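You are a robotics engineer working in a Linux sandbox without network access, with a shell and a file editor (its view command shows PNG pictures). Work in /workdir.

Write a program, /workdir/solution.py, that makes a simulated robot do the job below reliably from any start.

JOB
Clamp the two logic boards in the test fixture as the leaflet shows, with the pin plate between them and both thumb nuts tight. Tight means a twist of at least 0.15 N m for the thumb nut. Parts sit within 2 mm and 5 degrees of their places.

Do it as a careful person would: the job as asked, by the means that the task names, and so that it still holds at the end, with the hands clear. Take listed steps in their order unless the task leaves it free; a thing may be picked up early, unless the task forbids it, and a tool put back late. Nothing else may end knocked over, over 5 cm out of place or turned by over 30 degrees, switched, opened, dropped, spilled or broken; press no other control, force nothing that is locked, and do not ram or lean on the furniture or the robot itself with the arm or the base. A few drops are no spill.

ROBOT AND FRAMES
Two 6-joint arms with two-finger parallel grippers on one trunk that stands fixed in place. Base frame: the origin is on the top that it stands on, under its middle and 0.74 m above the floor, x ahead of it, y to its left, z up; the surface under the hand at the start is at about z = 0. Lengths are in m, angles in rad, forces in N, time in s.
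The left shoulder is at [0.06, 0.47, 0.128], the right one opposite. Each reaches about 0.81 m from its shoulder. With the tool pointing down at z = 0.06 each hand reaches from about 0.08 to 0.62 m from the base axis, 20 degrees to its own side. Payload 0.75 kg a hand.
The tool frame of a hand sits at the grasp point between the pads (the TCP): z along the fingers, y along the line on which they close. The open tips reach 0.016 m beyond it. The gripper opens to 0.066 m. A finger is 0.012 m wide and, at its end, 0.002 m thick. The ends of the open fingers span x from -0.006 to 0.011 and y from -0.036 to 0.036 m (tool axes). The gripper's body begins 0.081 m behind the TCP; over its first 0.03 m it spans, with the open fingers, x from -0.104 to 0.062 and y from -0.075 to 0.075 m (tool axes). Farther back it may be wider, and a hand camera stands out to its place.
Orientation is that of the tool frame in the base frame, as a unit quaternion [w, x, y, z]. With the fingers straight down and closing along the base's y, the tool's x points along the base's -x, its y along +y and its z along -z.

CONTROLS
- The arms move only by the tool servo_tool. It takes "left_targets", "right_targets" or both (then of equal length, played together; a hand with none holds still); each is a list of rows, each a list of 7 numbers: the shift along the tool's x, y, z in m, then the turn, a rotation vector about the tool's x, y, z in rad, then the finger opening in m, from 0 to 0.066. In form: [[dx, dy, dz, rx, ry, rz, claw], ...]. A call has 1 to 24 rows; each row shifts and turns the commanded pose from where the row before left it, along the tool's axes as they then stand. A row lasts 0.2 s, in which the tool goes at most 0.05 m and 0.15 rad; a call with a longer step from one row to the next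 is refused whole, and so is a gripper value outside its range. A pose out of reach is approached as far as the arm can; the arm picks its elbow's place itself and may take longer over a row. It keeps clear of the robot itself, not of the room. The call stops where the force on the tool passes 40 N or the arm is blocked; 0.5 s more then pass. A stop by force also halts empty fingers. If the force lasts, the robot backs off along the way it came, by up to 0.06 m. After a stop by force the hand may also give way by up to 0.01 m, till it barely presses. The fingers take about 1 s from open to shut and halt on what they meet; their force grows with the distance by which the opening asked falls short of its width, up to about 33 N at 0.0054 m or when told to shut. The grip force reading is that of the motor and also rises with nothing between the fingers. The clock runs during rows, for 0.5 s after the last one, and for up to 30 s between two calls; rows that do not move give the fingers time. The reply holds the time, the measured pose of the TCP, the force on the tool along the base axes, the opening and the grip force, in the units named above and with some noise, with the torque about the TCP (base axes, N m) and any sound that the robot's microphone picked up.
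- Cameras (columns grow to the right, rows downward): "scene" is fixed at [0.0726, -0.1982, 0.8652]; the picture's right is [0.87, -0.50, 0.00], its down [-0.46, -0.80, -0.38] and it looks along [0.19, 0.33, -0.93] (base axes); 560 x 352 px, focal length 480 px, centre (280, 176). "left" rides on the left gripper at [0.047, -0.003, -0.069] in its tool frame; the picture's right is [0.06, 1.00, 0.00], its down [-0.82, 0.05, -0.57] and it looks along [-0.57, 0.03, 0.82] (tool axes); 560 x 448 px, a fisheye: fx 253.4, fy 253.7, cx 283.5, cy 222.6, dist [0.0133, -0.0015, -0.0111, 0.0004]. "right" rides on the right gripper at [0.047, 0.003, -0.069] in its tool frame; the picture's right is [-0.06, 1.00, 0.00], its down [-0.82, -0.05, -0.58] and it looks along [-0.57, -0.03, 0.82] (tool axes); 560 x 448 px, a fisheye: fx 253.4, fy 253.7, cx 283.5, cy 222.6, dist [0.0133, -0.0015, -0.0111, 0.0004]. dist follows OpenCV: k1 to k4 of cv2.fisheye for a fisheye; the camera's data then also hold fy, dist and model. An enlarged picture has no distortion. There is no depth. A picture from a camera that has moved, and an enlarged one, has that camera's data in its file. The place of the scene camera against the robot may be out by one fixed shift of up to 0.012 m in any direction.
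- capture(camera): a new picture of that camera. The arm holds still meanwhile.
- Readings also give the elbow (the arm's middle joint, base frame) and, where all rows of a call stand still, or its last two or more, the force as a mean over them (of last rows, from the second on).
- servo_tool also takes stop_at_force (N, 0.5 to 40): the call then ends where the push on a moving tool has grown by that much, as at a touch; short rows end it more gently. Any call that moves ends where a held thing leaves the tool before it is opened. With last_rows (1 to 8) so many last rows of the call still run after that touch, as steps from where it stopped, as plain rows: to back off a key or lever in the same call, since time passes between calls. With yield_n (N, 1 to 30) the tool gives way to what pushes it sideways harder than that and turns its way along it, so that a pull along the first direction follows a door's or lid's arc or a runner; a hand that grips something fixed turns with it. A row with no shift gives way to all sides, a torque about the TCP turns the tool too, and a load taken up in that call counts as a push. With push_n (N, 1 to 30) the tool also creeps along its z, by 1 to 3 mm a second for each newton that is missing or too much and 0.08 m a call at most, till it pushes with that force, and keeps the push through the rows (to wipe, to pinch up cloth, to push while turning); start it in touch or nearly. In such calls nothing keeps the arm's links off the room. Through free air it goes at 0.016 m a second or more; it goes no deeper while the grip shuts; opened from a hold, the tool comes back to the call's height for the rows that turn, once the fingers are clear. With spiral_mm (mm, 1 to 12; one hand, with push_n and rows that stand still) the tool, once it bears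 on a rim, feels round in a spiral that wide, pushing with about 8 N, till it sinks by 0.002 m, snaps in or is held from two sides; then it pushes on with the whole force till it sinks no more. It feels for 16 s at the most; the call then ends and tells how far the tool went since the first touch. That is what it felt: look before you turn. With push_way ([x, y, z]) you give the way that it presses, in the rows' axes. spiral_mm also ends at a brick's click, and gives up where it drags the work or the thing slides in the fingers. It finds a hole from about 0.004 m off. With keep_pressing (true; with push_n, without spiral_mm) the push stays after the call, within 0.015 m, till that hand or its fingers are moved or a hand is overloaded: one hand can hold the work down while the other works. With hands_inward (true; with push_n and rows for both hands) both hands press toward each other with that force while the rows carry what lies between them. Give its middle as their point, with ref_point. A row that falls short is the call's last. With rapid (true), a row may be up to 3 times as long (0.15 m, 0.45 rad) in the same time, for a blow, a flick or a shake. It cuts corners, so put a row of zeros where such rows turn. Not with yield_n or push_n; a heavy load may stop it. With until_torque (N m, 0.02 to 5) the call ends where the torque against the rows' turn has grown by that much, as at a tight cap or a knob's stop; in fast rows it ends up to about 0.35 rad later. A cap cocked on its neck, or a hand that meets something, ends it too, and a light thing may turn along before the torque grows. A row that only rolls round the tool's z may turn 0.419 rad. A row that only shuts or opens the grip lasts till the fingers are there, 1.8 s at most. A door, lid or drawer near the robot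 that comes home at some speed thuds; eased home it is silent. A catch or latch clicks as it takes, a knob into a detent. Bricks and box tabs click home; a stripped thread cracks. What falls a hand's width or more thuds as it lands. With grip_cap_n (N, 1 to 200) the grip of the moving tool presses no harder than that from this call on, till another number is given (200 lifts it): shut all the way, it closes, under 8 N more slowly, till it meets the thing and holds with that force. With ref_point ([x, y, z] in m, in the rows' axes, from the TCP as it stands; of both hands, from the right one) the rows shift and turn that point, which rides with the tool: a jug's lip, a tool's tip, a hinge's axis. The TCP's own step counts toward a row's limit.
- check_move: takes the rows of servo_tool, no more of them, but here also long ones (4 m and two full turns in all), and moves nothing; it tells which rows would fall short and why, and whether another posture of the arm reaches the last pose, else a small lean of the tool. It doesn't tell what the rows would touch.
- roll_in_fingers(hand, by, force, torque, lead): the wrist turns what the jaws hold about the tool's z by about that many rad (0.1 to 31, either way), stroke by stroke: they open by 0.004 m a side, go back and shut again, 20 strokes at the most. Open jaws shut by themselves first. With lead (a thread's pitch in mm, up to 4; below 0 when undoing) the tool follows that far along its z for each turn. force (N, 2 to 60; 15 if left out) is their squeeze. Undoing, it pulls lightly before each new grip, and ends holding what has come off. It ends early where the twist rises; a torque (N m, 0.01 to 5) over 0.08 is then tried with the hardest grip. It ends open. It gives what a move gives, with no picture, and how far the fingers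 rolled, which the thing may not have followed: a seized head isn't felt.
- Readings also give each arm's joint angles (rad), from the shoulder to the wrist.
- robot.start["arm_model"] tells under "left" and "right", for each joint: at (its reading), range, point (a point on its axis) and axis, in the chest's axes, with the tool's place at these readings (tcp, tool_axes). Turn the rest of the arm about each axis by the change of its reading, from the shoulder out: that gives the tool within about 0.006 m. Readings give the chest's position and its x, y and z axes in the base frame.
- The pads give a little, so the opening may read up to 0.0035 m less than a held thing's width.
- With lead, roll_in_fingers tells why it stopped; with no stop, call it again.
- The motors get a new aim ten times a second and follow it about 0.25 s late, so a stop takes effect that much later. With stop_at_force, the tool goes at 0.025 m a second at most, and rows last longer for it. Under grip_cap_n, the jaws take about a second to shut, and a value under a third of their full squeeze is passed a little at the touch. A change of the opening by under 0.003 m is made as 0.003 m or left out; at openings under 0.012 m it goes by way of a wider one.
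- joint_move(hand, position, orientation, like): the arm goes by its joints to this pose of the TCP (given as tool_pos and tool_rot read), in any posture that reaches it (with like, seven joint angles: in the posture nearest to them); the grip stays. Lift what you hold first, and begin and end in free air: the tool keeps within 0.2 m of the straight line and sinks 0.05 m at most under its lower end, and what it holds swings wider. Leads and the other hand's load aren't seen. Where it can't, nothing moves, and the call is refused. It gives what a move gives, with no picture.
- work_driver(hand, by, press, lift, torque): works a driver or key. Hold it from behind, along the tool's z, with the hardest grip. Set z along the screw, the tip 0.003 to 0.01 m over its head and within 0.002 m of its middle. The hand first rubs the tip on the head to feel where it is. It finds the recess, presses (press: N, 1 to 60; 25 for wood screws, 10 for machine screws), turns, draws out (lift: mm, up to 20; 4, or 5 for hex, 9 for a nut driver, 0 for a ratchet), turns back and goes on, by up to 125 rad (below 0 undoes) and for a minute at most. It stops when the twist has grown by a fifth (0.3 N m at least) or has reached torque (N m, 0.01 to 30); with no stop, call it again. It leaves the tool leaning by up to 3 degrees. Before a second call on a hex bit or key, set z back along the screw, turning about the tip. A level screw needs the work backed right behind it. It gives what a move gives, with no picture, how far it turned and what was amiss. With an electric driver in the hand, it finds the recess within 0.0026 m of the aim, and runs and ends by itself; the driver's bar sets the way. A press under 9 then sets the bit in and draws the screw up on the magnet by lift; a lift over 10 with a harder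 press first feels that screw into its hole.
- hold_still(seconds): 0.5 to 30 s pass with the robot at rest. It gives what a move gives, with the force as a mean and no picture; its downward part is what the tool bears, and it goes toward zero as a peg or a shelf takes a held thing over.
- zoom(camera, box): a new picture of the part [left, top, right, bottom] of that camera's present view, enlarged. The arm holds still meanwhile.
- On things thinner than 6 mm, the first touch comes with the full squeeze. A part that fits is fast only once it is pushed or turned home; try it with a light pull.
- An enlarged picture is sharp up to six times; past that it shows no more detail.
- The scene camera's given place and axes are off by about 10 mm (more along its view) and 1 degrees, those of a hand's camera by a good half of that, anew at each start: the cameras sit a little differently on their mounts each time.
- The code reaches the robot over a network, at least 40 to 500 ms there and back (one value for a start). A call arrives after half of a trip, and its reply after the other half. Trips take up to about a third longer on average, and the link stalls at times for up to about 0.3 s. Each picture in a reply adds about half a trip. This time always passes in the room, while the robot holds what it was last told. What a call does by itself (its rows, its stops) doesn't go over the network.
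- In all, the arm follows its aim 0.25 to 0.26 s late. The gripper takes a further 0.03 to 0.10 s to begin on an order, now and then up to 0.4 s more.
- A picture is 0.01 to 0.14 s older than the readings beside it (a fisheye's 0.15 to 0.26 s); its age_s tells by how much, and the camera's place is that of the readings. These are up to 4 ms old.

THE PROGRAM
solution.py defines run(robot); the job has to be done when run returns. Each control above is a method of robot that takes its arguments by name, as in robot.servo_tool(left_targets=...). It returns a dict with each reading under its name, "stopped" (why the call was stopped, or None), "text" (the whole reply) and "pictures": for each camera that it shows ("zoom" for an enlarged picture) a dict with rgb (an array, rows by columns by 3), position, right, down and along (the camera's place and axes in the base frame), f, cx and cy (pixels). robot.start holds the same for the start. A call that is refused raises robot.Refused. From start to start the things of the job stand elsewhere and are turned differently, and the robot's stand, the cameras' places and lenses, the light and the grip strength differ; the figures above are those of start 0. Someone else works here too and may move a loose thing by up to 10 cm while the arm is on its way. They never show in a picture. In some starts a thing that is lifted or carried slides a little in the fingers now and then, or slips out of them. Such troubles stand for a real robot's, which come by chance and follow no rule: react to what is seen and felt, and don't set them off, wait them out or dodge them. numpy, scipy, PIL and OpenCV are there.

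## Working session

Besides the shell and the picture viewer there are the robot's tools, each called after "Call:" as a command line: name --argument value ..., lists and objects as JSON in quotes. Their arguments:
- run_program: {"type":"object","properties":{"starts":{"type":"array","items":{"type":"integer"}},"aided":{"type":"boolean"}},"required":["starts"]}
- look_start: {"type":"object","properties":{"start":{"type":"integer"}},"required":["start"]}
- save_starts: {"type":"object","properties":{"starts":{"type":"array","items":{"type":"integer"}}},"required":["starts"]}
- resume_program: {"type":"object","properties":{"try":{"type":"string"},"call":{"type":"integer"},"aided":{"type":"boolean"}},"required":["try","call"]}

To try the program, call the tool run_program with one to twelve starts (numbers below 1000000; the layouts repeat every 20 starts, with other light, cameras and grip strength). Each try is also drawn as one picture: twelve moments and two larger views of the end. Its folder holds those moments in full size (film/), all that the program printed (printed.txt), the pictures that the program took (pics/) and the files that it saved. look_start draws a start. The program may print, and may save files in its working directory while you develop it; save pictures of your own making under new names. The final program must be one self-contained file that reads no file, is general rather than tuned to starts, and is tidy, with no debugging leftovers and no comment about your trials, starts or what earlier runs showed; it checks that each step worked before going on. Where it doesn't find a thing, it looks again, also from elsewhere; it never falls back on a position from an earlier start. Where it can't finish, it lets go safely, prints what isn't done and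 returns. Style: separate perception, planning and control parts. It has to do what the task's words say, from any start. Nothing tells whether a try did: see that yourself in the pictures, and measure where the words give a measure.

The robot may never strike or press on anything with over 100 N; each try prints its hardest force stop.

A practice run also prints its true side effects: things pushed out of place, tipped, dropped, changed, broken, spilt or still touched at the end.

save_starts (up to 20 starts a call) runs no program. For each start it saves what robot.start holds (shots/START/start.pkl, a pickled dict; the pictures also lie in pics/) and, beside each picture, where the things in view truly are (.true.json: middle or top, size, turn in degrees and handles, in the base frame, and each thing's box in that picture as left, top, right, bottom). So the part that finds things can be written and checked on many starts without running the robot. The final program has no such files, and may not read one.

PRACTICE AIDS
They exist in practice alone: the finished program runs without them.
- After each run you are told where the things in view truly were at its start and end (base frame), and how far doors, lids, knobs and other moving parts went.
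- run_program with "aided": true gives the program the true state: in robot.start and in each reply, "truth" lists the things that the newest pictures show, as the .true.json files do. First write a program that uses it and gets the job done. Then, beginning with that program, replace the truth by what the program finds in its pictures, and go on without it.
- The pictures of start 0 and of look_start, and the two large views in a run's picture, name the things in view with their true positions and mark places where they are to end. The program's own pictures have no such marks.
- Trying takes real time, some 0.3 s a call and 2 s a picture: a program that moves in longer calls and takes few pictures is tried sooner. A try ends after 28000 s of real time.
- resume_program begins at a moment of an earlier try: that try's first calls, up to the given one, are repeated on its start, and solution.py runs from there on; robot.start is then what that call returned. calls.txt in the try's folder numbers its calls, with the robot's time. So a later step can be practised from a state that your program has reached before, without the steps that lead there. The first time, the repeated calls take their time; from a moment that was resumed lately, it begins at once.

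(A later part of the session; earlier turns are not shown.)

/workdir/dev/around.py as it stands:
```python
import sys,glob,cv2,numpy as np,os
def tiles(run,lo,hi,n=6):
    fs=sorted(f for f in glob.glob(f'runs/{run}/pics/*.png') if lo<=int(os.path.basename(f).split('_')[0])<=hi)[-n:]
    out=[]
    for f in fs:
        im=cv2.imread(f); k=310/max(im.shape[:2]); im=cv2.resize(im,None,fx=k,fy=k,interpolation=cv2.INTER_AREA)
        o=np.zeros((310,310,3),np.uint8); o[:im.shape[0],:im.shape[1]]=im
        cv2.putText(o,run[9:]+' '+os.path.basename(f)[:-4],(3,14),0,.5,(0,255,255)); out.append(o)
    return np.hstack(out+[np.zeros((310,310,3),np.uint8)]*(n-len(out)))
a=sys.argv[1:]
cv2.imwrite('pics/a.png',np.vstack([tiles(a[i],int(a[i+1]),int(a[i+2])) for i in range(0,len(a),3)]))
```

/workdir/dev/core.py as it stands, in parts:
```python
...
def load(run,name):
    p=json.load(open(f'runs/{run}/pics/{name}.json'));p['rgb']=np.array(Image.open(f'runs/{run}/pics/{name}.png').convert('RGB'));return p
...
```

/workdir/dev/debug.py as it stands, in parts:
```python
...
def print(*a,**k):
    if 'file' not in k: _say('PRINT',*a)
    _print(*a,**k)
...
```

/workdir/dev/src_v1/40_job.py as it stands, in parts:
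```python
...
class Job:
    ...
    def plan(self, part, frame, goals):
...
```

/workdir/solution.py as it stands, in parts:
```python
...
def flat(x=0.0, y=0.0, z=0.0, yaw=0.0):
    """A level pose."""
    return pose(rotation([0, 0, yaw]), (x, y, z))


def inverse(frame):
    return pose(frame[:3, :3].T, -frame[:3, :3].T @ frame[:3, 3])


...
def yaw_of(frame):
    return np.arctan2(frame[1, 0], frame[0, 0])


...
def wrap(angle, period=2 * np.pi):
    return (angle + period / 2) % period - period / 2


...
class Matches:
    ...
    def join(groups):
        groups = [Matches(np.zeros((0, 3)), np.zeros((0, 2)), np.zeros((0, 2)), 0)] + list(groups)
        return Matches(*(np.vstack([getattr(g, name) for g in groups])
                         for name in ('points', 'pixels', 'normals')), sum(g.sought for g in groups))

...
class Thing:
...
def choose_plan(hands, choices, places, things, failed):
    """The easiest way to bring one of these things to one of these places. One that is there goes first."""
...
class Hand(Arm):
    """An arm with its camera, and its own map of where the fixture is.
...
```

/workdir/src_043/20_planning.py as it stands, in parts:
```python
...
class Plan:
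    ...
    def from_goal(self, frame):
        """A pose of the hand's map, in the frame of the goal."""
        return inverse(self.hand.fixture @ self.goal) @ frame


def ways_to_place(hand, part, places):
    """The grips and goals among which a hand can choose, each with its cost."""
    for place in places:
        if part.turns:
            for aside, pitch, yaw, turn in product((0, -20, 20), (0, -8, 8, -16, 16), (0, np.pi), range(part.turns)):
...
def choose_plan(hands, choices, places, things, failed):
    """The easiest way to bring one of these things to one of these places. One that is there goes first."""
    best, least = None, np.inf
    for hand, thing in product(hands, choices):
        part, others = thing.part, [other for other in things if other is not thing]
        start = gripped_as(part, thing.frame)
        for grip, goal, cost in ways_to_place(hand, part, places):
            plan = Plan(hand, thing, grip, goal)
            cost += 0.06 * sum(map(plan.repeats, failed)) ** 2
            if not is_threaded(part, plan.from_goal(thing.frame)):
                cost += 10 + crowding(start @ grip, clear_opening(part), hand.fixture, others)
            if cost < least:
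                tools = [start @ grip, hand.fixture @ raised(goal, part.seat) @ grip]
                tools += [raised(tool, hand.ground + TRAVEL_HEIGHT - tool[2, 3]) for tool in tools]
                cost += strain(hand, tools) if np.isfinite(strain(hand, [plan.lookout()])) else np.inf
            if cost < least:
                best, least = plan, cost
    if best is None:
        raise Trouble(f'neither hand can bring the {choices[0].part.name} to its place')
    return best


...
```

```bash
cd /workdir && python3 dev/around.py 044_start29010 400 446 044_start33003 390 422; grep -n zoom runs/043_start24019/calls.txt | awk '{printf "%s ", $1}' | sed 's/[0-9]*://g'; echo; ls runs/043_start24019/pics/*.png | xargs -n1 basename | sed 's/_zoom.png//' | tr '\n' ' '
```

```text
5 6 7 8 9 10 11 12 13 14 15 17 21 22 24 26 28 38 42 43 45 46 48 49 51 52 54 55 57 58 62 63 67 69 78 82 83 85 86 93 94 96 97 99 100 102 103 105 106 110 111 114 116 124 129 130 132 133 135 136 138 139 143 144 148 150 158 162 163 166 167 169 170 172 173 177 178 180 181 183 184 188 189 194 196 212 215 216 218 219 221 222 224 225 232 241 265 290 315 339 363 375 385 387 396 401 402 406 407 413 414 418 419 421 422 429 439 449 473 500 526 550 562 574 591 592 593 596 604 610 
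000_left.png 000_right.png 000_scene.png 005_right.png 006 007 008 009 010 011 012 013 014 016 017 020 024_left.png 025 026 030 032 035 047 052 053 055 056 059 060 062 063 065 066 069 070 075 076 082 084 095 100 101 103 104 112 113 116 117 119 120 122 123 125 126 131 132 136 138 147 153 154 156 157 159 160 162 164 168 169 174 176 185 190 191 194 195 197 198 200 201 206 207 209 210 212 213 217 219 225 227 244 248 249 251 252 254 255 257 258 266 276 302 328 355 380 406 418 429 431 441 446 447 451 452 458 459 464 465 467 468 475 486 497 521 549 576 601 613 626 643 644 645 648 657 663 
```

View /workdir/pics/a.png

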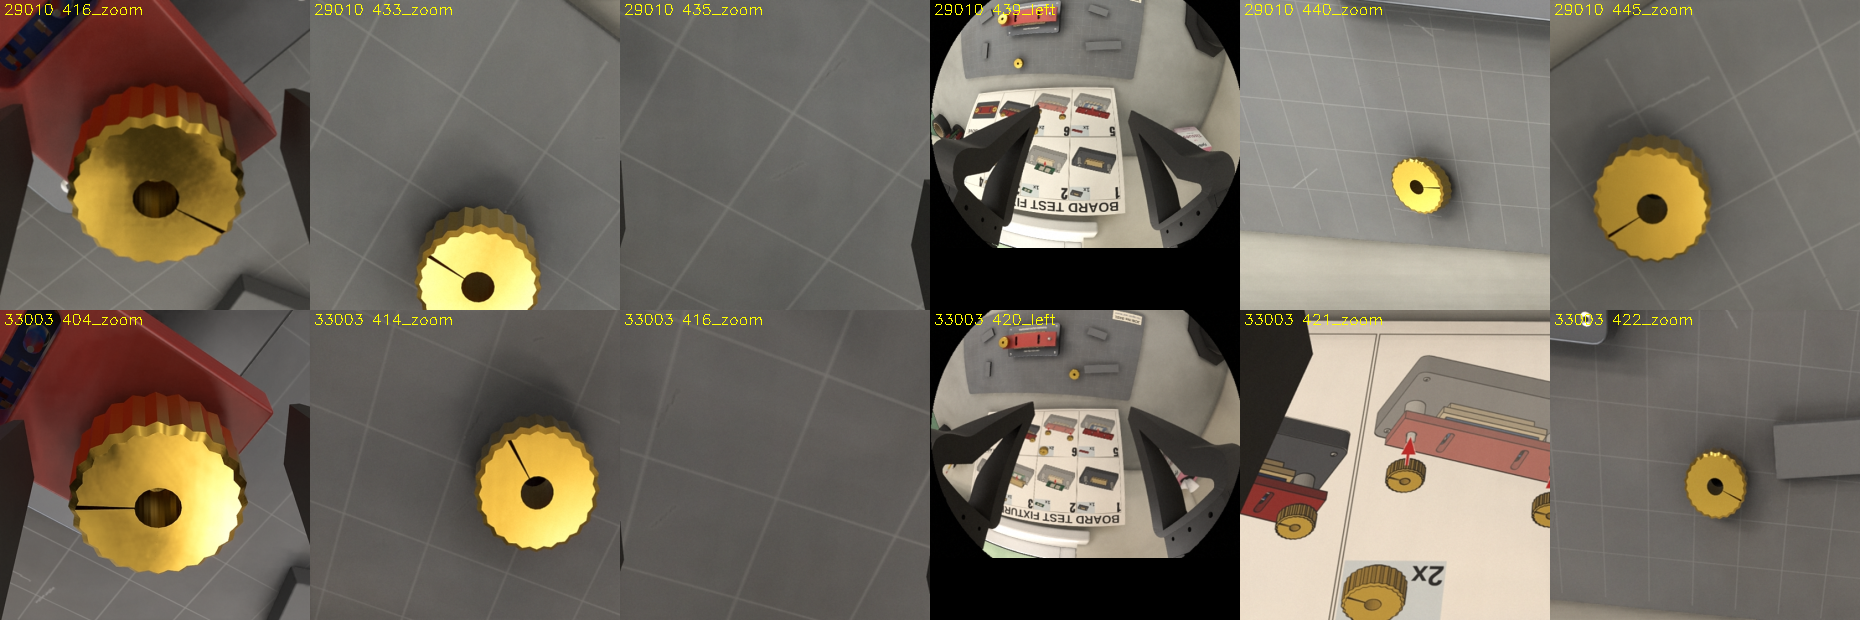

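```bash
cd /workdir && python3 dev/around.py 043_start24019 425 452 043_start24019 455 486 043_start24019 487 613 043_start24019 614 700; sed -n 560,600p runs/043_start24019/calls.txt | tr '\n' ';'
```

```text
560 717.8 s servo_tool;561 719.3 s servo_tool;562 719.5 s zoom;563 720.8 s servo_tool;564 721.7 s servo_tool;565 722.6 s servo_tool;566 723.6 s servo_tool;567 724.5 s servo_tool;568 725.4 s servo_tool;569 726.3 s servo_tool;570 727.4 s servo_tool;571 728.3 s servo_tool;572 729.4 s servo_tool;573 730.4 s servo_tool;574 730.6 s zoom;575 731.8 s servo_tool;576 732.9 s servo_tool;577 733.9 s servo_tool;578 734.8 s servo_tool;579 735.8 s servo_tool;580 736.7 s servo_tool;581 737.6 s servo_tool;582 738.5 s servo_tool;583 739.4 s servo_tool;584 740.3 s servo_tool;585 741.4 s servo_tool;586 742.5 s servo_tool;587 744.3 s servo_tool;588 749.9 s servo_tool;589 752.0 s servo_tool;590 755.7 s servo_tool;591 755.9 s zoom;592 756.6 s zoom;593 756.9 s zoom;594 758.2 s servo_tool;595 760.4 s servo_tool;596 760.5 s zoom;597 762.8 s servo_tool;598 763.9 s servo_tool;599 765.5 s servo_tool;600 766.5 s servo_tool;
```

View /workdir/pics/a.png

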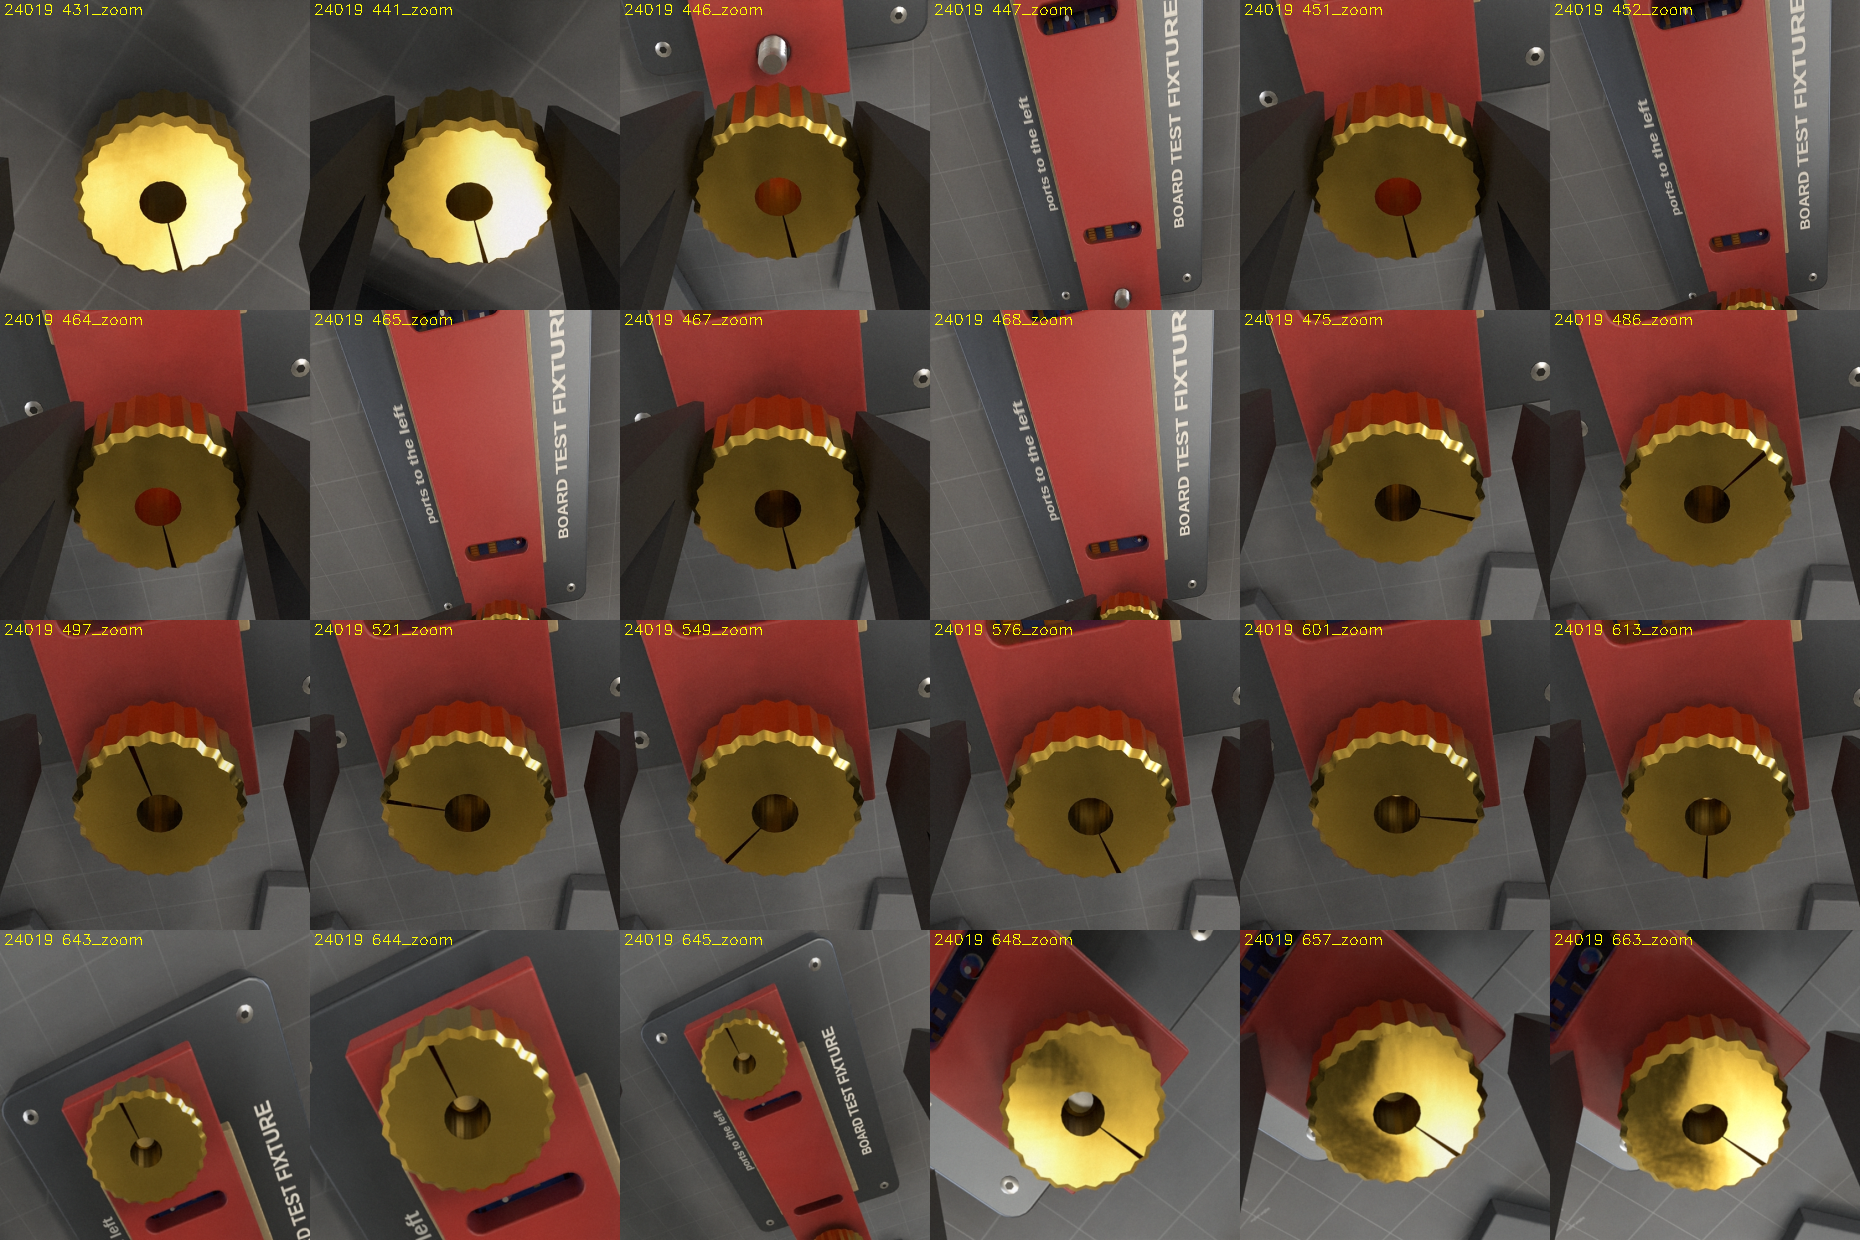

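```bash
cd /workdir && cat > dev/barturn.py <<'EOF'
import sys,pickle,json,importlib.util,numpy as np
spec=importlib.util.spec_from_file_location('s','/workdir/solution.py');S=importlib.util.module_from_spec(spec);sys.modules['s']=S;spec.loader.exec_module(S)
class R: pass
seen=set()
for s in range(20):
    r=R();r.start=pickle.load(open(f'shots/{s}/start.pkl','rb'))
    th={}
    for cam in ('scene','left','right'):
        for t in json.load(open(f'shots/{s}/pics/000_{cam}.true.json'))['things']: th[t['name']]=t
    if 'test fixture' not in th: continue
    c=th['test fixture']['centre']; key=tuple(np.round(c[:2],2))
    if key in seen: continue
    seen.add(key)
    hands=[S.Hand(r,x) for x in ('right','left')]
    for h in hands: h.fixture=S.flat(c[0],c[1],0.006,-np.pi/2)
    bar=S.Thing(S.BAR,S.flat(c[0]+0.065,c[1]+0.17,0.014,-81*S.DEG))
    tried=[];out=[]
    for k in range(5):
        p=S.choose_plan(hands,[bar],[S.flat()],[bar],tried);tried.append(p)
        out.append(f"{p.hand.side[0]} turn {S.wrap(S.yaw_of(p.hand.fixture@p.goal)-S.yaw_of(bar.frame))/S.DEG:4.0f} x{p.grip[0,3]*1e3:4.0f}")
    print(key,' | '.join(out))
EOF
python3 dev/barturn.py; rm -rf __pycache__; python3 dev/around.py 044_start36013 165 185 044_start36013 186 215 044_start36013 216 250;  grep capture runs/044_start36013/calls.txt;  ls runs/044_start36013/pics/*.png | xargs -n1 basename | sed 's/_zoom.png//' | tr '\n' ' '
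```

```text
(np.float64(0.26), np.float64(0.02)) l turn   -9 x   4 | l turn   -9 x   4 | l turn  171 x   4 | l turn   -9 x   6 | l turn  171 x   4
(np.float64(0.2), np.float64(-0.02)) l turn   -9 x   4 | l turn   -9 x   4 | l turn  171 x   4 | l turn   -9 x   6 | l turn  171 x   4
(np.float64(0.16), np.float64(-0.02)) l turn   -9 x   4 | l turn   -9 x   4 | l turn   -9 x   6 | l turn   -9 x   2 | l turn   -9 x   6
(np.float64(0.2), np.float64(0.02)) l turn   -9 x   4 | l turn   -9 x   4 | l turn  171 x   4 | l turn   -9 x   6 | l turn  171 x   4
(np.float64(0.16), np.float64(0.02)) l turn   -9 x   4 | l turn   -9 x   4 | l turn  171 x   4 | l turn   -9 x   6 | l turn  171 x   4
(np.float64(0.26), np.float64(-0.02)) l turn   -9 x   4 | l turn   -9 x   4 | l turn  171 x   4 | l turn   -9 x   6 | l turn  171 x   4
(np.float64(0.3), np.float64(0.02)) l turn   -9 x   4 | l turn   -9 x   4 | l turn  171 x   4 | l turn   -9 x   6 | l turn  171 x   4
(np.float64(0.2), np.float64(0.08)) l turn   -9 x   4 | l turn   -9 x   4 | l turn  171 x   4 | l turn   -9 x   6 | l turn  171 x   4
4 7.5 s capture
17 29.0 s capture
154 211.2 s capture
171 238.5 s capture
000_left.png 000_right.png 000_scene.png 005_right.png 006 007 008 009 010 012 013 014 017 021_left.png 022 023 027 029 032 034 045 050 051 054 055 057 058 061 062 064 065 067 068 073 074 082 084 096 102 103 110 111 113 114 116 117 120 121 125 126 130 133 143 148 149 151 152 154 155 160 161 166 168 170 179 184_left.png 185 187 189 198 203_left.png 204 206 208 217 223 224 229 230 232 233 235 236 238 240 244 245 250 252 254 266 272 273 275 276 278 279 287 297 306 332 358 383 410 421 431 444 446 458 462 463 468 469 474 475 477 478 486 495 505 530 556 580 607 620 633 
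```

```bash
cd /workdir && python3 - <<'EOF'
p='src/20_planning.py';s=open(p).read()
s=s.replace('''        return inverse(self.hand.fixture @ self.goal) @ frame

''','''        return inverse(self.hand.fixture @ self.goal) @ frame

    def swing(self):
        """How far a flat part has to be turned on its way to the goal."""
        return abs(yaw_of(self.from_goal(self.thing.frame))) * bool(self.thing.part.turns)

''',1)
s=s.replace('''            cost += 0.06 * sum(map(plan.repeats, failed)) ** 2
''','''            cost += 0.15 * plan.swing() + 0.06 * sum(map(plan.repeats, failed)) ** 2
''',1)
open(p,'w').write(s)
EOF
dev/build.sh && diff solution_043.py solution.py; python3 dev/barturn.py; rm -rf __pycache__; awk 'length>120' solution.py | wc -l; grep -nE "open\(|pickle|truth|debug|inject" solution.py
```

```text
856a857,860
>     def swing(self):
>         """How far a flat part has to be turned on its way to the goal."""
>         return abs(yaw_of(self.from_goal(self.thing.frame))) * bool(self.thing.part.turns)
> 
885c889
<             cost += 0.06 * sum(map(plan.repeats, failed)) ** 2
---
>             cost += 0.15 * plan.swing() + 0.06 * sum(map(plan.repeats, failed)) ** 2
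(np.float64(0.26), np.float64(0.02)) l turn   -9 x   4 | l turn   -9 x   4 | l turn   -9 x   6 | l turn   -9 x   2 | l turn   -9 x   6
(np.float64(0.2), np.float64(-0.02)) l turn   -9 x   4 | l turn   -9 x   4 | l turn   -9 x   6 | l turn   -9 x   2 | l turn   -9 x   6
(np.float64(0.16), np.float64(-0.02)) l turn   -9 x   4 | l turn   -9 x   4 | l turn   -9 x   6 | l turn   -9 x   2 | l turn   -9 x   6
(np.float64(0.2), np.float64(0.02)) l turn   -9 x   4 | l turn   -9 x   4 | l turn   -9 x   6 | l turn   -9 x   2 | l turn   -9 x   6
(np.float64(0.16), np.float64(0.02)) l turn   -9 x   4 | l turn   -9 x   4 | l turn   -9 x   6 | l turn   -9 x   2 | l turn   -9 x   6
(np.float64(0.26), np.float64(-0.02)) l turn   -9 x   4 | l turn   -9 x   4 | l turn   -9 x   6 | l turn   -9 x   2 | l turn   -9 x   6
(np.float64(0.3), np.float64(0.02)) l turn   -9 x   4 | l turn   -9 x   4 | l turn   -9 x   6 | l turn   -9 x   2 | l turn   -9 x   6
(np.float64(0.2), np.float64(0.08)) l turn   -9 x   4 | l turn   -9 x   4 | l turn   -9 x   6 | l turn   -9 x   2 | l turn   -9 x   6
0
```

Call:
run_program --starts '[41000,42001,43002,44004,45005,46007,47009,48011,49013,50014,51015,52018]' --aided false

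```text
start 41000: the program ran to its end; ended at 753 s after 548 calls; force stops 0; side effects: none; picture: runs/045_start41000/film.png
truly, at the start (base frame, m): green logic board middle [0.235, 0.175, 0.016], turned -104.0 degrees; pin plate middle [0.222, -0.12, 0.017], turned -69.0 degrees; blue logic board middle [0.322, -0.125, 0.016], turned -12.0 degrees; pressure bar middle [0.32, 0.195, 0.018], turned -81.0 degrees; thumb nut middle [0.332, 0.069, 0.014], turned 100.0 degrees; thumb nut middle [0.35, -0.01, 0.014], turned 90.0 degrees; test fixture middle [0.255, 0.025, 0.035], turned -90.0 degrees; grey job board middle [0.28, 0.025, 0.007], turned -90.0 degrees; test fixture leaflet middle [0.529, 0.055, 0.133], turned -88.0 degrees; pencil middle [0.603, -0.369, 0.089], turned -29.0 degrees; marker pen middle [0.633, -0.368, 0.072], turned 17.0 degrees
truly, at the end (base frame, m): green logic board middle [0.255, 0.025, 0.036], turned -90.0 degrees; pin plate middle [0.254, 0.025, 0.041], turned -90.0 degrees; blue logic board middle [0.255, 0.026, 0.045], turned -90.0 degrees; pressure bar middle [0.254, 0.026, 0.051], turned -90.0 degrees; thumb nut middle [0.255, 0.078, 0.063], turned -46.0 degrees; thumb nut middle [0.254, -0.026, 0.063], turned 133.0 degrees; pencil middle [0.603, -0.369, 0.089], turned -29.0 degrees; pen middle [0.606, -0.4, 0.075], turned 29.0 degrees; marker pen middle [0.633, -0.368, 0.072], turned 17.0 degrees; pen middle [0.629, -0.413, 0.075], turned 91.0 degrees; pen middle [0.655, -0.371, 0.075], turned -152.0 degrees; pencil middle [0.658, -0.4, 0.089], turned 150.0 degrees; pen pot middle [0.631, -0.385, 0.049], turned -90.0 degrees; test fixture leaflet middle [0.529, 0.055, 0.133], turned -88.0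 degrees; duct tape middle [0.6, -0.51, 0.024], turned -90.0 degrees; test fixture middle [0.255, 0.026, 0.035], turned -90.0 degrees
Done: the boards are clamped and both thumb nuts are tight.

start 42001: the program ran to its end; ended at 622 s after 545 calls; force stops 0; side effects: none; picture: runs/045_start42001/film.png
truly, at the start (base frame, m): green logic board middle [0.185, 0.125, 0.016], turned -104.0 degrees; pin plate middle [0.172, -0.17, 0.017], turned -69.0 degrees; blue logic board middle [0.272, -0.175, 0.016], turned -12.0 degrees; pressure bar middle [0.27, 0.145, 0.018], turned -81.0 degrees; thumb nut middle [0.287, 0.01, 0.014], turned 124.0 degrees; thumb nut middle [0.3, -0.06, 0.014], turned 90.0 degrees; test fixture leaflet middle [0.477, -0.108, 0.133], turned -92.0 degrees; grey job board middle [0.23, -0.025, 0.007], turned -90.0 degrees; test fixture middle [0.205, -0.025, 0.035], turned -90.0 degrees; pen pot middle [0.581, -0.434, 0.049], turned -90.0 degrees
truly, at the end (base frame, m): green logic board middle [0.205, -0.025, 0.036], turned -90.0 degrees; pin plate middle [0.205, -0.025, 0.041], turned -90.0 degrees; blue logic board middle [0.205, -0.025, 0.045], turned -90.0 degrees; pressure bar middle [0.205, -0.025, 0.051], turned -90.0 degrees; thumb nut middle [0.205, 0.027, 0.063], turned -21.0 degrees; thumb nut middle [0.205, -0.077, 0.063], turned -162.0 degrees; pencil middle [0.553, -0.419, 0.089], turned -29.0 degrees; test fixture leaflet middle [0.477, -0.108, 0.133], turned -92.0 degrees; marker pen middle [0.583, -0.418, 0.072], turned 17.0 degrees; tissue box middle [0.55, 0.505, 0.085], turned -82.0 degrees; pen middle [0.605, -0.421, 0.075], turned -152.0 degrees; pen pot middle [0.581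, -0.434, 0.049], turned -90.0 degrees; duct tape middle [0.55, -0.56, 0.024], turned -90.0 degrees; test fixture middle [0.205, -0.025, 0.035], turned -90.0 degrees; grey job board middle [0.23, -0.025, 0.007], turned -90.0 degrees
Done: the boards are clamped and both thumb nuts are tight.

start 43002: the program ran to its end; ended at 749 s after 556 calls; force stops 0; side effects: none; picture: runs/045_start43002/film.png
truly, at the start (base frame, m): green logic board middle [0.135, 0.125, 0.016], turned -104.0 degrees; pin plate middle [0.122, -0.17, 0.017], turned -69.0 degrees; blue logic board middle [0.222, -0.175, 0.016], turned -12.0 degrees; pressure bar middle [0.22, 0.145, 0.018], turned -81.0 degrees; thumb nut middle [0.256, -0.006, 0.014], turned 159.0 degrees; thumb nut middle [0.25, -0.06, 0.014], turned 90.0 degrees; test fixture leaflet middle [0.44, -0.031, 0.133], turned -92.0 degrees; grey job board middle [0.18, -0.025, 0.007], turned -90.0 degrees; test fixture middle [0.155, -0.025, 0.035], turned -90.0 degrees; pen middle [0.506, -0.45, 0.075], turned 29.0 degrees; pen middle [0.53, -0.462, 0.075], turned 91.0 degrees; pen pot middle [0.531, -0.434, 0.049], turned -90.0 degrees; tissue box middle [0.5, 0.505, 0.085], turned -82.0 degrees
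truly, at the end (base frame, m): pin plate middle [0.154, -0.026, 0.041], turned -91.0 degrees; blue logic board middle [0.155, -0.026, 0.045], turned -90.0 degrees; pressure bar middle [0.154, -0.026, 0.051], turned -91.0 degrees; thumb nut middle [0.155, 0.026, 0.063], turned 30.0 degrees; thumb nut middle [0.154, -0.078, 0.063], turned 145.0 degrees; pencil middle [0.503, -0.419, 0.089], turned -29.0 degrees; pen middle [0.506, -0.45, 0.075], turned 29.0 degrees; marker pen middle [0.533, -0.418, 0.072], turned 17.0 degrees; pen middle [0.53, -0.462, 0.075], turned 91.0 degrees; pen middle [0.555, -0.421, 0.075], turned -152.0 degrees; pencil middle [0.558, -0.45, 0.089], turned 150.0 degrees; tissue box middle [0.5, 0.505, 0.085], turned -82.0 degrees; pen pot middle [0.531, -0.434, 0.049], turned -90.0 degrees; test fixture leaflet middle [0.44, -0.031, 0.133], turned -92.0 degrees; duct tape middle [0.5, -0.56, 0.024], turned -90.0 degrees; grey job board middle [0.18, -0.025, 0.007], turned -90.0 degrees
pressure bar: the left arm stopped in row 7 (left hand): the held thing left the tool; the commanded pose is now the measured one
Done: the boards are clamped and both thumb nuts are tight.

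start 44004: the program ran to its end; ended at 805 s after 640 calls; force stops 0; side effects: none; picture: runs/045_start44004/film.png
truly, at the start (base frame, m): green logic board middle [0.235, 0.175, 0.016], turned -104.0 degrees; pin plate middle [0.222, -0.12, 0.017], turned -69.0 degrees; blue logic board middle [0.322, -0.125, 0.016], turned -12.0 degrees; pressure bar middle [0.32, 0.195, 0.018], turned -81.0 degrees; thumb nut middle [0.35, 0.06, 0.014], turned 90.0 degrees; thumb nut middle [0.331, -0.037, 0.014], turned -103.0 degrees; test fixture middle [0.255, 0.025, 0.035], turned -90.0 degrees; grey job board middle [0.28, 0.025, 0.007], turned -90.0 degrees; test fixture leaflet middle [0.541, 0.081, 0.133], turned -83.0 degrees; pencil middle [0.603, -0.369, 0.089], turned -29.0 degrees; pen middle [0.606, -0.4, 0.075], turned 29.0 degrees; marker pen middle [0.633, -0.368, 0.072], turned 17.0 degrees; pen middle [0.655, -0.371, 0.075], turned -152.0 degrees; pen pot middle [0.631, -0.385, 0.049], turned -90.0 degrees; pen middle [0.629, -0.413, 0.075], turned 91.0 degrees; pencil middle [0.658, -0.4, 0.089], turned 150.0 degrees
truly, at the end (base frame, m): pin plate middle [0.255, 0.027, 0.041], turned -90.0 degrees; blue logic board middle [0.254, 0.027, 0.045], turned -90.0 degrees; pressure bar middle [0.255, 0.026, 0.051], turned -90.0 degrees; thumb nut middle [0.255, 0.078, 0.063], turned -125.0 degrees; thumb nut middle [0.254, -0.026, 0.063], turned -62.0 degrees; pencil middle [0.603, -0.369, 0.089], turned -29.0 degrees; pen middle [0.606, -0.4, 0.075], turned 29.0 degrees; marker pen middle [0.633, -0.368, 0.072], turned 17.0 degrees; pen middle [0.629, -0.413, 0.075], turned 91.0 degrees; pen middle [0.655, -0.371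, 0.075], turned -152.0 degrees; test fixture leaflet middle [0.541, 0.081, 0.133], turned -83.0 degrees; pencil middle [0.658, -0.4, 0.089], turned 150.0 degrees; pen pot middle [0.631, -0.385, 0.049], turned -90.0 degrees; duct tape middle [0.6, -0.51, 0.024], turned -90.0 degrees; test fixture middle [0.255, 0.026, 0.035], turned -90.0 degrees; grey job board middle [0.28, 0.026, 0.007], turned -90.0 degrees
green logic board: lost sight of the fixture
Done: the boards are clamped and both thumb nuts are tight.

start 45005: the program ran to its end; ended at 942 s after 647 calls; force stops 0; side effects: none; picture: runs/045_start45005/film.png
truly, at the start (base frame, m): green logic board middle [0.185, 0.175, 0.016], turned -104.0 degrees; pin plate middle [0.172, -0.12, 0.017], turned -69.0 degrees; blue logic board middle [0.272, -0.125, 0.016], turned -12.0 degrees; pressure bar middle [0.27, 0.195, 0.018], turned -81.0 degrees; thumb nut middle [0.3, 0.06, 0.014], turned 90.0 degrees; thumb nut middle [0.316, -0.035, 0.014], turned 50.0 degrees; test fixture leaflet middle [0.504, 0.011, 0.133], turned -89.0 degrees; test fixture middle [0.205, 0.025, 0.035], turned -90.0 degrees; grey job board middle [0.23, 0.025, 0.007], turned -90.0 degrees; pencil middle [0.553, -0.369, 0.089], turned -29.0 degrees; marker pen middle [0.583, -0.368, 0.072], turned 17.0 degrees; pen pot middle [0.581, -0.384, 0.049], turned -90.0 degrees; pen middle [0.58, -0.412, 0.075], turned 91.0 degrees; pencil middle [0.608, -0.4, 0.089], turned 150.0 degrees
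truly, at the end (base frame, m): pin plate middle [0.204, 0.026, 0.041], turned -90.0 degrees; blue logic board middle [0.204, 0.026, 0.045], turned -90.0 degrees; pressure bar middle [0.204, 0.025, 0.051], turned -90.0 degrees; thumb nut middle [0.203, 0.078, 0.063], turned -128.0 degrees; thumb nut middle [0.204, -0.026, 0.063], turned 99.0 degrees; pencil middle [0.553, -0.369, 0.089], turned -29.0 degrees; pen middle [0.556, -0.4, 0.075], turned 29.0 degrees; marker pen middle [0.583, -0.368, 0.072], turned 17.0 degrees; pen middle [0.58, -0.412, 0.075], turned 91.0 degrees; pen middle [0.605, -0.371, 0.075], turned -152.0 degrees; pencil middle [0.608, -0.4, 0.089], turned 150.0 degrees; pen pot middle [0.581, -0.384, 0.049], turned -90.0 degrees; tissue box middle [0.55, 0.555, 0.085], turned -82.0 degrees; duct tape middle [0.55, -0.51, 0.024], turned -90.0 degrees; test fixture leaflet middle [0.504, 0.011, 0.133], turned -89.0 degrees; test fixture middle [0.204, 0.026, 0.035], turned -90.0 degrees
green logic board: lost sight of the fixture
blue logic board: the right arm stopped in row 6 (right hand): the held thing left the tool; the commanded pose is now the measured one
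pressure bar: the left arm stopped in row 6 (left hand): the held thing left the tool; the commanded pose is now the measured one
Done: the boards are clamped and both thumb nuts are tight.

start 46007: the program ran to its end; ended at 757 s after 554 calls; force stops 0; side effects: none; picture: runs/045_start46007/film.png
truly, at the start (base frame, m): green logic board middle [0.185, 0.125, 0.016], turned -104.0 degrees; pin plate middle [0.172, -0.17, 0.017], turned -69.0 degrees; blue logic board middle [0.272, -0.175, 0.016], turned -12.0 degrees; pressure bar middle [0.27, 0.145, 0.018], turned -81.0 degrees; thumb nut middle [0.302, -0.009, 0.014], turned -120.0 degrees; thumb nut middle [0.315, -0.07, 0.014], turned 28.0 degrees; test fixture leaflet middle [0.476, 0.039, 0.133], turned -93.0 degrees; test fixture middle [0.205, -0.025, 0.035], turned -90.0 degrees; grey job board middle [0.23, -0.025, 0.007], turned -90.0 degrees; marker pen middle [0.583, -0.418, 0.072], turned 17.0 degrees; pen pot middle [0.581, -0.434, 0.049], turned -90.0 degrees
truly, at the end (base frame, m): green logic board middle [0.204, -0.025, 0.036], turned -91.0 degrees; pin plate middle [0.204, -0.025, 0.041], turned -91.0 degrees; blue logic board middle [0.204, -0.025, 0.045], turned -91.0 degrees; pressure bar middle [0.204, -0.024, 0.051], turned -91.0 degrees; thumb nut middle [0.203, -0.077, 0.063], turned -123.0 degrees; thumb nut middle [0.205, 0.027, 0.063], turned 84.0 degrees; pencil middle [0.553, -0.419, 0.089], turned -29.0 degrees; marker pen middle [0.583, -0.418, 0.072], turned 17.0 degrees; pen middle [0.605, -0.421, 0.075], turned -152.0 degrees; pencil middle [0.608, -0.45, 0.089], turned 150.0 degrees; tissue box middle [0.55, 0.505, 0.085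], turned -82.0 degrees; pen pot middle [0.581, -0.434, 0.049], turned -90.0 degrees; test fixture leaflet middle [0.476, 0.039, 0.133], turned -93.0 degrees; duct tape middle [0.55, -0.56, 0.024], turned -90.0 degrees; test fixture middle [0.204, -0.025, 0.035], turned -91.0 degrees; grey job board middle [0.23, -0.025, 0.007], turned -90.0 degrees
Done: the boards are clamped and both thumb nuts are tight.

start 47009: the program ran to its end; ended at 727 s after 623 calls; force stops 0; side effects: none; picture: runs/045_start47009/film.png
truly, at the start (base frame, m): green logic board middle [0.235, 0.125, 0.016], turned -104.0 degrees; pin plate middle [0.222, -0.17, 0.017], turned -69.0 degrees; blue logic board middle [0.322, -0.175, 0.016], turned -12.0 degrees; pressure bar middle [0.32, 0.145, 0.018], turned -81.0 degrees; thumb nut middle [0.35, 0.01, 0.014], turned 90.0 degrees; thumb nut middle [0.35, -0.06, 0.014], turned 90.0 degrees; test fixture middle [0.255, -0.025, 0.035], turned -90.0 degrees; grey job board middle [0.28, -0.025, 0.007], turned -90.0 degrees; test fixture leaflet middle [0.535, -0.087, 0.133], turned -88.0 degrees
truly, at the end (base frame, m): green logic board middle [0.254, -0.024, 0.036], turned -91.0 degrees; pin plate middle [0.254, -0.024, 0.041], turned -91.0 degrees; blue logic board middle [0.254, -0.024, 0.045], turned -91.0 degrees; pressure bar middle [0.254, -0.024, 0.051], turned -91.0 degrees; thumb nut middle [0.255, 0.028, 0.063], turned -60.0 degrees; thumb nut middle [0.253, -0.076, 0.063], turned 123.0 degrees; pencil middle [0.603, -0.419, 0.089], turned -29.0 degrees; pen middle [0.606, -0.45, 0.075], turned 29.0 degrees; test fixture leaflet middle [0.535, -0.087, 0.133], turned -88.0 degrees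; marker pen middle [0.633, -0.418, 0.072], turned 17.0 degrees; tissue box middle [0.6, 0.505, 0.085], turned -82.0 degrees; pen middle [0.655, -0.421, 0.075], turned -152.0 degrees; pen pot middle [0.631, -0.434, 0.049], turned -90.0 degrees; pencil middle [0.658, -0.45, 0.089], turned 150.0 degrees; test fixture middle [0.254, -0.024, 0.035], turned -91.0 degrees; grey job board middle [0.28, -0.024, 0.007], turned -90.0 degrees
Done: the boards are clamped and both thumb nuts are tight.

start 48011: the program ran to its end; ended at 878 s after 696 calls; force stops 0; side effects: none; picture: runs/045_start48011/film.png
truly, at the start (base frame, m): green logic board middle [0.185, 0.175, 0.016], turned -104.0 degrees; pin plate middle [0.172, -0.12, 0.017], turned -69.0 degrees; blue logic board middle [0.272, -0.125, 0.016], turned -12.0 degrees; pressure bar middle [0.27, 0.195, 0.018], turned -81.0 degrees; thumb nut middle [0.29, 0.078, 0.014], turned -30.0 degrees; thumb nut middle [0.277, 0.0, 0.014], turned 91.0 degrees; test fixture leaflet middle [0.49, -0.047, 0.133], turned -87.0 degrees; test fixture middle [0.205, 0.025, 0.035], turned -90.0 degrees; grey job board middle [0.23, 0.025, 0.007], turned -90.0 degrees; pencil middle [0.553, -0.369, 0.089], turned -29.0 degrees; marker pen middle [0.583, -0.368, 0.072], turned 17.0 degrees; pen middle [0.556, -0.4, 0.075], turned 29.0 degrees; pen middle [0.605, -0.371, 0.075], turned -152.0 degrees; pen pot middle [0.581, -0.384, 0.049], turned -90.0 degrees; pen middle [0.58, -0.412, 0.075], turned 91.0 degrees; tissue box middle [0.55, 0.555, 0.085], turned -82.0 degrees
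truly, at the end (base frame, m): pin plate middle [0.204, 0.027, 0.041], turned -91.0 degrees; blue logic board middle [0.203, 0.026, 0.045], turned -91.0 degrees; pressure bar middle [0.203, 0.027, 0.051], turned -91.0 degrees; thumb nut middle [0.202, -0.025, 0.063], turned 160.0 degrees; thumb nut middle [0.205, 0.079, 0.063], turned -108.0 degrees; pencil middle [0.553, -0.369, 0.089], turned -29.0 degrees; pen middle [0.556, -0.4, 0.075], turned 29.0 degrees; marker pen middle [0.583, -0.368, 0.072], turned 17.0 degrees; pen middle [0.58, -0.412, 0.075], turned 91.0 degrees; pen middle [0.605, -0.371, 0.075], turned -152.0 degrees; pencil middle [0.608, -0.4, 0.089], turned 150.0 degrees; pen pot middle [0.581, -0.384, 0.049], turned -90.0 degrees; tissue box middle [0.55, 0.555, 0.085], turned -82.0 degrees; duct tape middle [0.55, -0.51, 0.024], turned -90.0 degrees; test fixture leaflet middle [0.49, -0.047, 0.133], turned -87.0 degrees; test fixture middle [0.204, 0.027, 0.035], turned -91.0 degrees
thumb nut: the left arm stopped in row 6 (left hand): the held thing left the tool; the commanded pose is now the measured one
Done: the boards are clamped and both thumb nuts are tight.

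start 49013: the program ran to its end; ended at 724 s after 554 calls; force stops 0; side effects: none; picture: runs/045_start49013/film.png
truly, at the start (base frame, m): green logic board middle [0.185, 0.175, 0.016], turned -104.0 degrees; pin plate middle [0.172, -0.12, 0.017], turned -69.0 degrees; blue logic board middle [0.272, -0.125, 0.016], turned -12.0 degrees; pressure bar middle [0.27, 0.195, 0.018], turned -81.0 degrees; thumb nut middle [0.3, 0.06, 0.014], turned 90.0 degrees; thumb nut middle [0.316, 0.001, 0.014], turned -115.0 degrees; test fixture leaflet middle [0.486, 0.057, 0.133], turned -94.0 degrees; test fixture middle [0.205, 0.025, 0.035], turned -90.0 degrees; grey job board middle [0.23, 0.025, 0.007], turned -90.0 degrees; pencil middle [0.553, -0.369, 0.089], turned -29.0 degrees; pen middle [0.556, -0.4, 0.075], turned 29.0 degrees; pen pot middle [0.581, -0.384, 0.049], turned -90.0 degrees; pen middle [0.58, -0.412, 0.075], turned 91.0 degrees
truly, at the end (base frame, m): green logic board middle [0.205, 0.024, 0.036], turned -90.0 degrees; pin plate middle [0.205, 0.024, 0.041], turned -90.0 degrees; blue logic board middle [0.205, 0.024, 0.045], turned -90.0 degrees; pressure bar middle [0.204, 0.025, 0.051], turned -90.0 degrees; thumb nut middle [0.205, 0.076, 0.063], turned -62.0 degrees; thumb nut middle [0.204, -0.028, 0.063], turned -88.0 degrees; pencil middle [0.553, -0.369, 0.089], turned -29.0 degrees; pen middle [0.556, -0.4, 0.075], turned 29.0 degrees; marker pen middle [0.583, -0.368, 0.072], turned 17.0 degrees; pen middle [0.58, -0.412, 0.075], turned 91.0 degrees; pen middle [0.605, -0.371, 0.075], turned -152.0 degrees; pencil middle [0.608, -0.4, 0.089], turned 150.0 degrees; pen pot middle [0.581,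 -0.384, 0.049], turned -90.0 degrees; test fixture leaflet middle [0.486, 0.057, 0.133], turned -94.0 degrees; duct tape middle [0.55, -0.51, 0.024], turned -90.0 degrees; tissue box middle [0.55, 0.555, 0.085], turned -82.0 degrees
blue logic board: the right arm stopped in row 17 (right hand): the held thing left the tool; the commanded pose is now the measured one
Done: the boards are clamped and both thumb nuts are tight.

start 50014: the program ran to its end; ended at 653 s after 569 calls; force stops 0; side effects: none; picture: runs/045_start50014/film.png
truly, at the start (base frame, m): green logic board middle [0.285, 0.175, 0.016], turned -104.0 degrees; pin plate middle [0.272, -0.12, 0.017], turned -69.0 degrees; blue logic board middle [0.372, -0.125, 0.016], turned -12.0 degrees; pressure bar middle [0.37, 0.195, 0.018], turned -81.0 degrees; thumb nut middle [0.388, 0.051, 0.014], turned 22.0 degrees; thumb nut middle [0.4, -0.01, 0.014], turned 90.0 degrees; test fixture middle [0.305, 0.025, 0.035], turned -90.0 degrees; grey job board middle [0.33, 0.025, 0.007], turned -90.0 degrees; test fixture leaflet middle [0.6, -0.025, 0.133], turned -87.0 degrees; pencil middle [0.653, -0.369, 0.089], turned -29.0 degrees
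truly, at the end (base frame, m): green logic board middle [0.303, 0.026, 0.036], turned -90.0 degrees; pin plate middle [0.304, 0.027, 0.041], turned -90.0 degrees; blue logic board middle [0.303, 0.026, 0.045], turned -90.0 degrees; pressure bar middle [0.304, 0.026, 0.051], turned -90.0 degrees; thumb nut middle [0.303, 0.078, 0.063], turned -178.0 degrees; thumb nut middle [0.303, -0.026, 0.063], turned -171.0 degrees; pencil middle [0.653, -0.369, 0.089], turned -29.0 degrees; pen middle [0.656, -0.4, 0.075], turned 29.0 degrees; test fixture middle [0.303, 0.026, 0.035], turned -90.0 degrees; pen middle [0.68, -0.412, 0.075], turned 91.0 degrees; marker pen middle [0.683, -0.368, 0.072], turned 17.0 degrees; grey job board middle [0.33, 0.026, 0.007], turned -90.0 degrees; pen pot middle [0.681, -0.384, 0.049], turned -90.0 degrees; pen middle [0.705, -0.371, 0.075], turned -152.0 degrees; pencil middle [0.708, -0.4, 0.089], turned 150.0 degrees; duct tape middle [0.65, -0.51, 0.024], turned -90.0 degrees
green logic board: a pose is out of reach
Done: the boards are clamped and both thumb nuts are tight.

start 51015: the program ran to its end; ended at 700 s after 563 calls; force stops 0; side effects: none; picture: runs/045_start51015/film.png
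truly, at the start (base frame, m): green logic board middle [0.185, 0.225, 0.016], turned -104.0 degrees; pin plate middle [0.172, -0.07, 0.017], turned -69.0 degrees; blue logic board middle [0.272, -0.075, 0.016], turned -12.0 degrees; pressure bar middle [0.27, 0.245, 0.018], turned -81.0 degrees; thumb nut middle [0.3, 0.11, 0.014], turned 90.0 degrees; thumb nut middle [0.286, 0.017, 0.014], turned -123.0 degrees; test fixture middle [0.205, 0.075, 0.035], turned -90.0 degrees; test fixture leaflet middle [0.492, 0.048, 0.133], turned -96.0 degrees; grey job board middle [0.23, 0.075, 0.007], turned -90.0 degrees; tissue box middle [0.55, 0.605, 0.085], turned -82.0 degrees; pencil middle [0.553, -0.319, 0.089], turned -29.0 degrees; pen middle [0.556, -0.35, 0.075], turned 29.0 degrees; marker pen middle [0.583, -0.318, 0.072], turned 17.0 degrees
truly, at the end (base frame, m): green logic board middle [0.204, 0.076, 0.036], turned -90.0 degrees; pin plate middle [0.205, 0.076, 0.041], turned -90.0 degrees; blue logic board middle [0.204, 0.076, 0.045], turned -90.0 degrees; pressure bar middle [0.204, 0.076, 0.051], turned -90.0 degrees; thumb nut middle [0.205, 0.128, 0.063], turned -50.0 degrees; thumb nut middle [0.205, 0.024, 0.063], turned -66.0 degrees; pencil middle [0.553, -0.319, 0.089], turned -29.0 degrees; pen middle [0.556, -0.35, 0.075], turned 29.0 degrees; pen middle [0.58, -0.362, 0.075], turned 91.0 degrees; marker pen middle [0.583, -0.318, 0.072], turned 17.0 degrees; pencil middle [0.608, -0.35, 0.089], turned 150.0 degrees; pen middle [0.605, -0.321, 0.075], turned -152.0 degrees; pen pot middle [0.581, -0.334, 0.049], turned -90.0 degrees; duct tape middle [0.55, -0.46, 0.024], turned -90.0 degrees; test fixture leaflet middle [0.492,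 0.048, 0.133], turned -96.0 degrees; test fixture middle [0.205, 0.076, 0.035], turned -90.0 degrees
Done: the boards are clamped and both thumb nuts are tight.

start 52018: the program ran to its end; ended at 842 s after 556 calls; force stops 0; side effects: none; picture: runs/045_start52018/film.png
truly, at the start (base frame, m): green logic board middle [0.135, 0.175, 0.016], turned -104.0 degrees; pin plate middle [0.122, -0.12, 0.017], turned -69.0 degrees; blue logic board middle [0.222, -0.125, 0.016], turned -12.0 degrees; pressure bar middle [0.22, 0.195, 0.018], turned -81.0 degrees; thumb nut middle [0.262, 0.053, 0.014], turned 110.0 degrees; thumb nut middle [0.25, -0.01, 0.014], turned 90.0 degrees; test fixture leaflet middle [0.441, 0.043, 0.133], turned -96.0 degrees; grey job board middle [0.18, 0.025, 0.007], turned -90.0 degrees; test fixture middle [0.155, 0.025, 0.035], turned -90.0 degrees; pencil middle [0.503, -0.369, 0.089], turned -29.0 degrees; marker pen middle [0.533, -0.368, 0.072], turned 17.0 degrees; pen middle [0.506, -0.4, 0.075], turned 29.0 degrees; pen pot middle [0.531, -0.384, 0.049], turned -90.0 degrees; pen middle [0.53, -0.412, 0.075], turned 91.0 degrees; pencil middle [0.558, -0.4, 0.089], turned 150.0 degrees
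truly, at the end (base frame, m): pin plate middle [0.155, 0.026, 0.041], turned -90.0 degrees; blue logic board middle [0.155, 0.026, 0.045], turned -90.0 degrees; pressure bar middle [0.155, 0.027, 0.051], turned -90.0 degrees; thumb nut middle [0.155, 0.079, 0.063], turned -113.0 degrees; thumb nut middle [0.155, -0.025, 0.063], turned -179.0 degrees; pencil middle [0.503, -0.369, 0.089], turned -29.0 degrees; pen middle [0.506, -0.4, 0.075], turned 29.0 degrees; marker pen middle [0.533, -0.368, 0.072], turned 17.0 degrees; pen middle [0.53, -0.412, 0.075], turned 91.0 degrees; pen middle [0.555, -0.371, 0.075], turned -152.0 degrees; pencil middle [0.558, -0.4, 0.089], turned 150.0 degrees; pen pot middle [0.531, -0.384, 0.049], turned -90.0 degrees; tissue box middle [0.5, 0.555, 0.085], turned -82.0 degrees; duct tape middle [0.5, -0.51, 0.024], turned -90.0 degrees; test fixture leaflet middle [0.441, 0.043, 0.133], turned -96.0 degrees; grey job board middle [0.18, 0.026, 0.007], turned -90.0 degrees
thumb nut: lost sight of the thumb nut
Done: the boards are clamped and both thumb nuts are tight.
```

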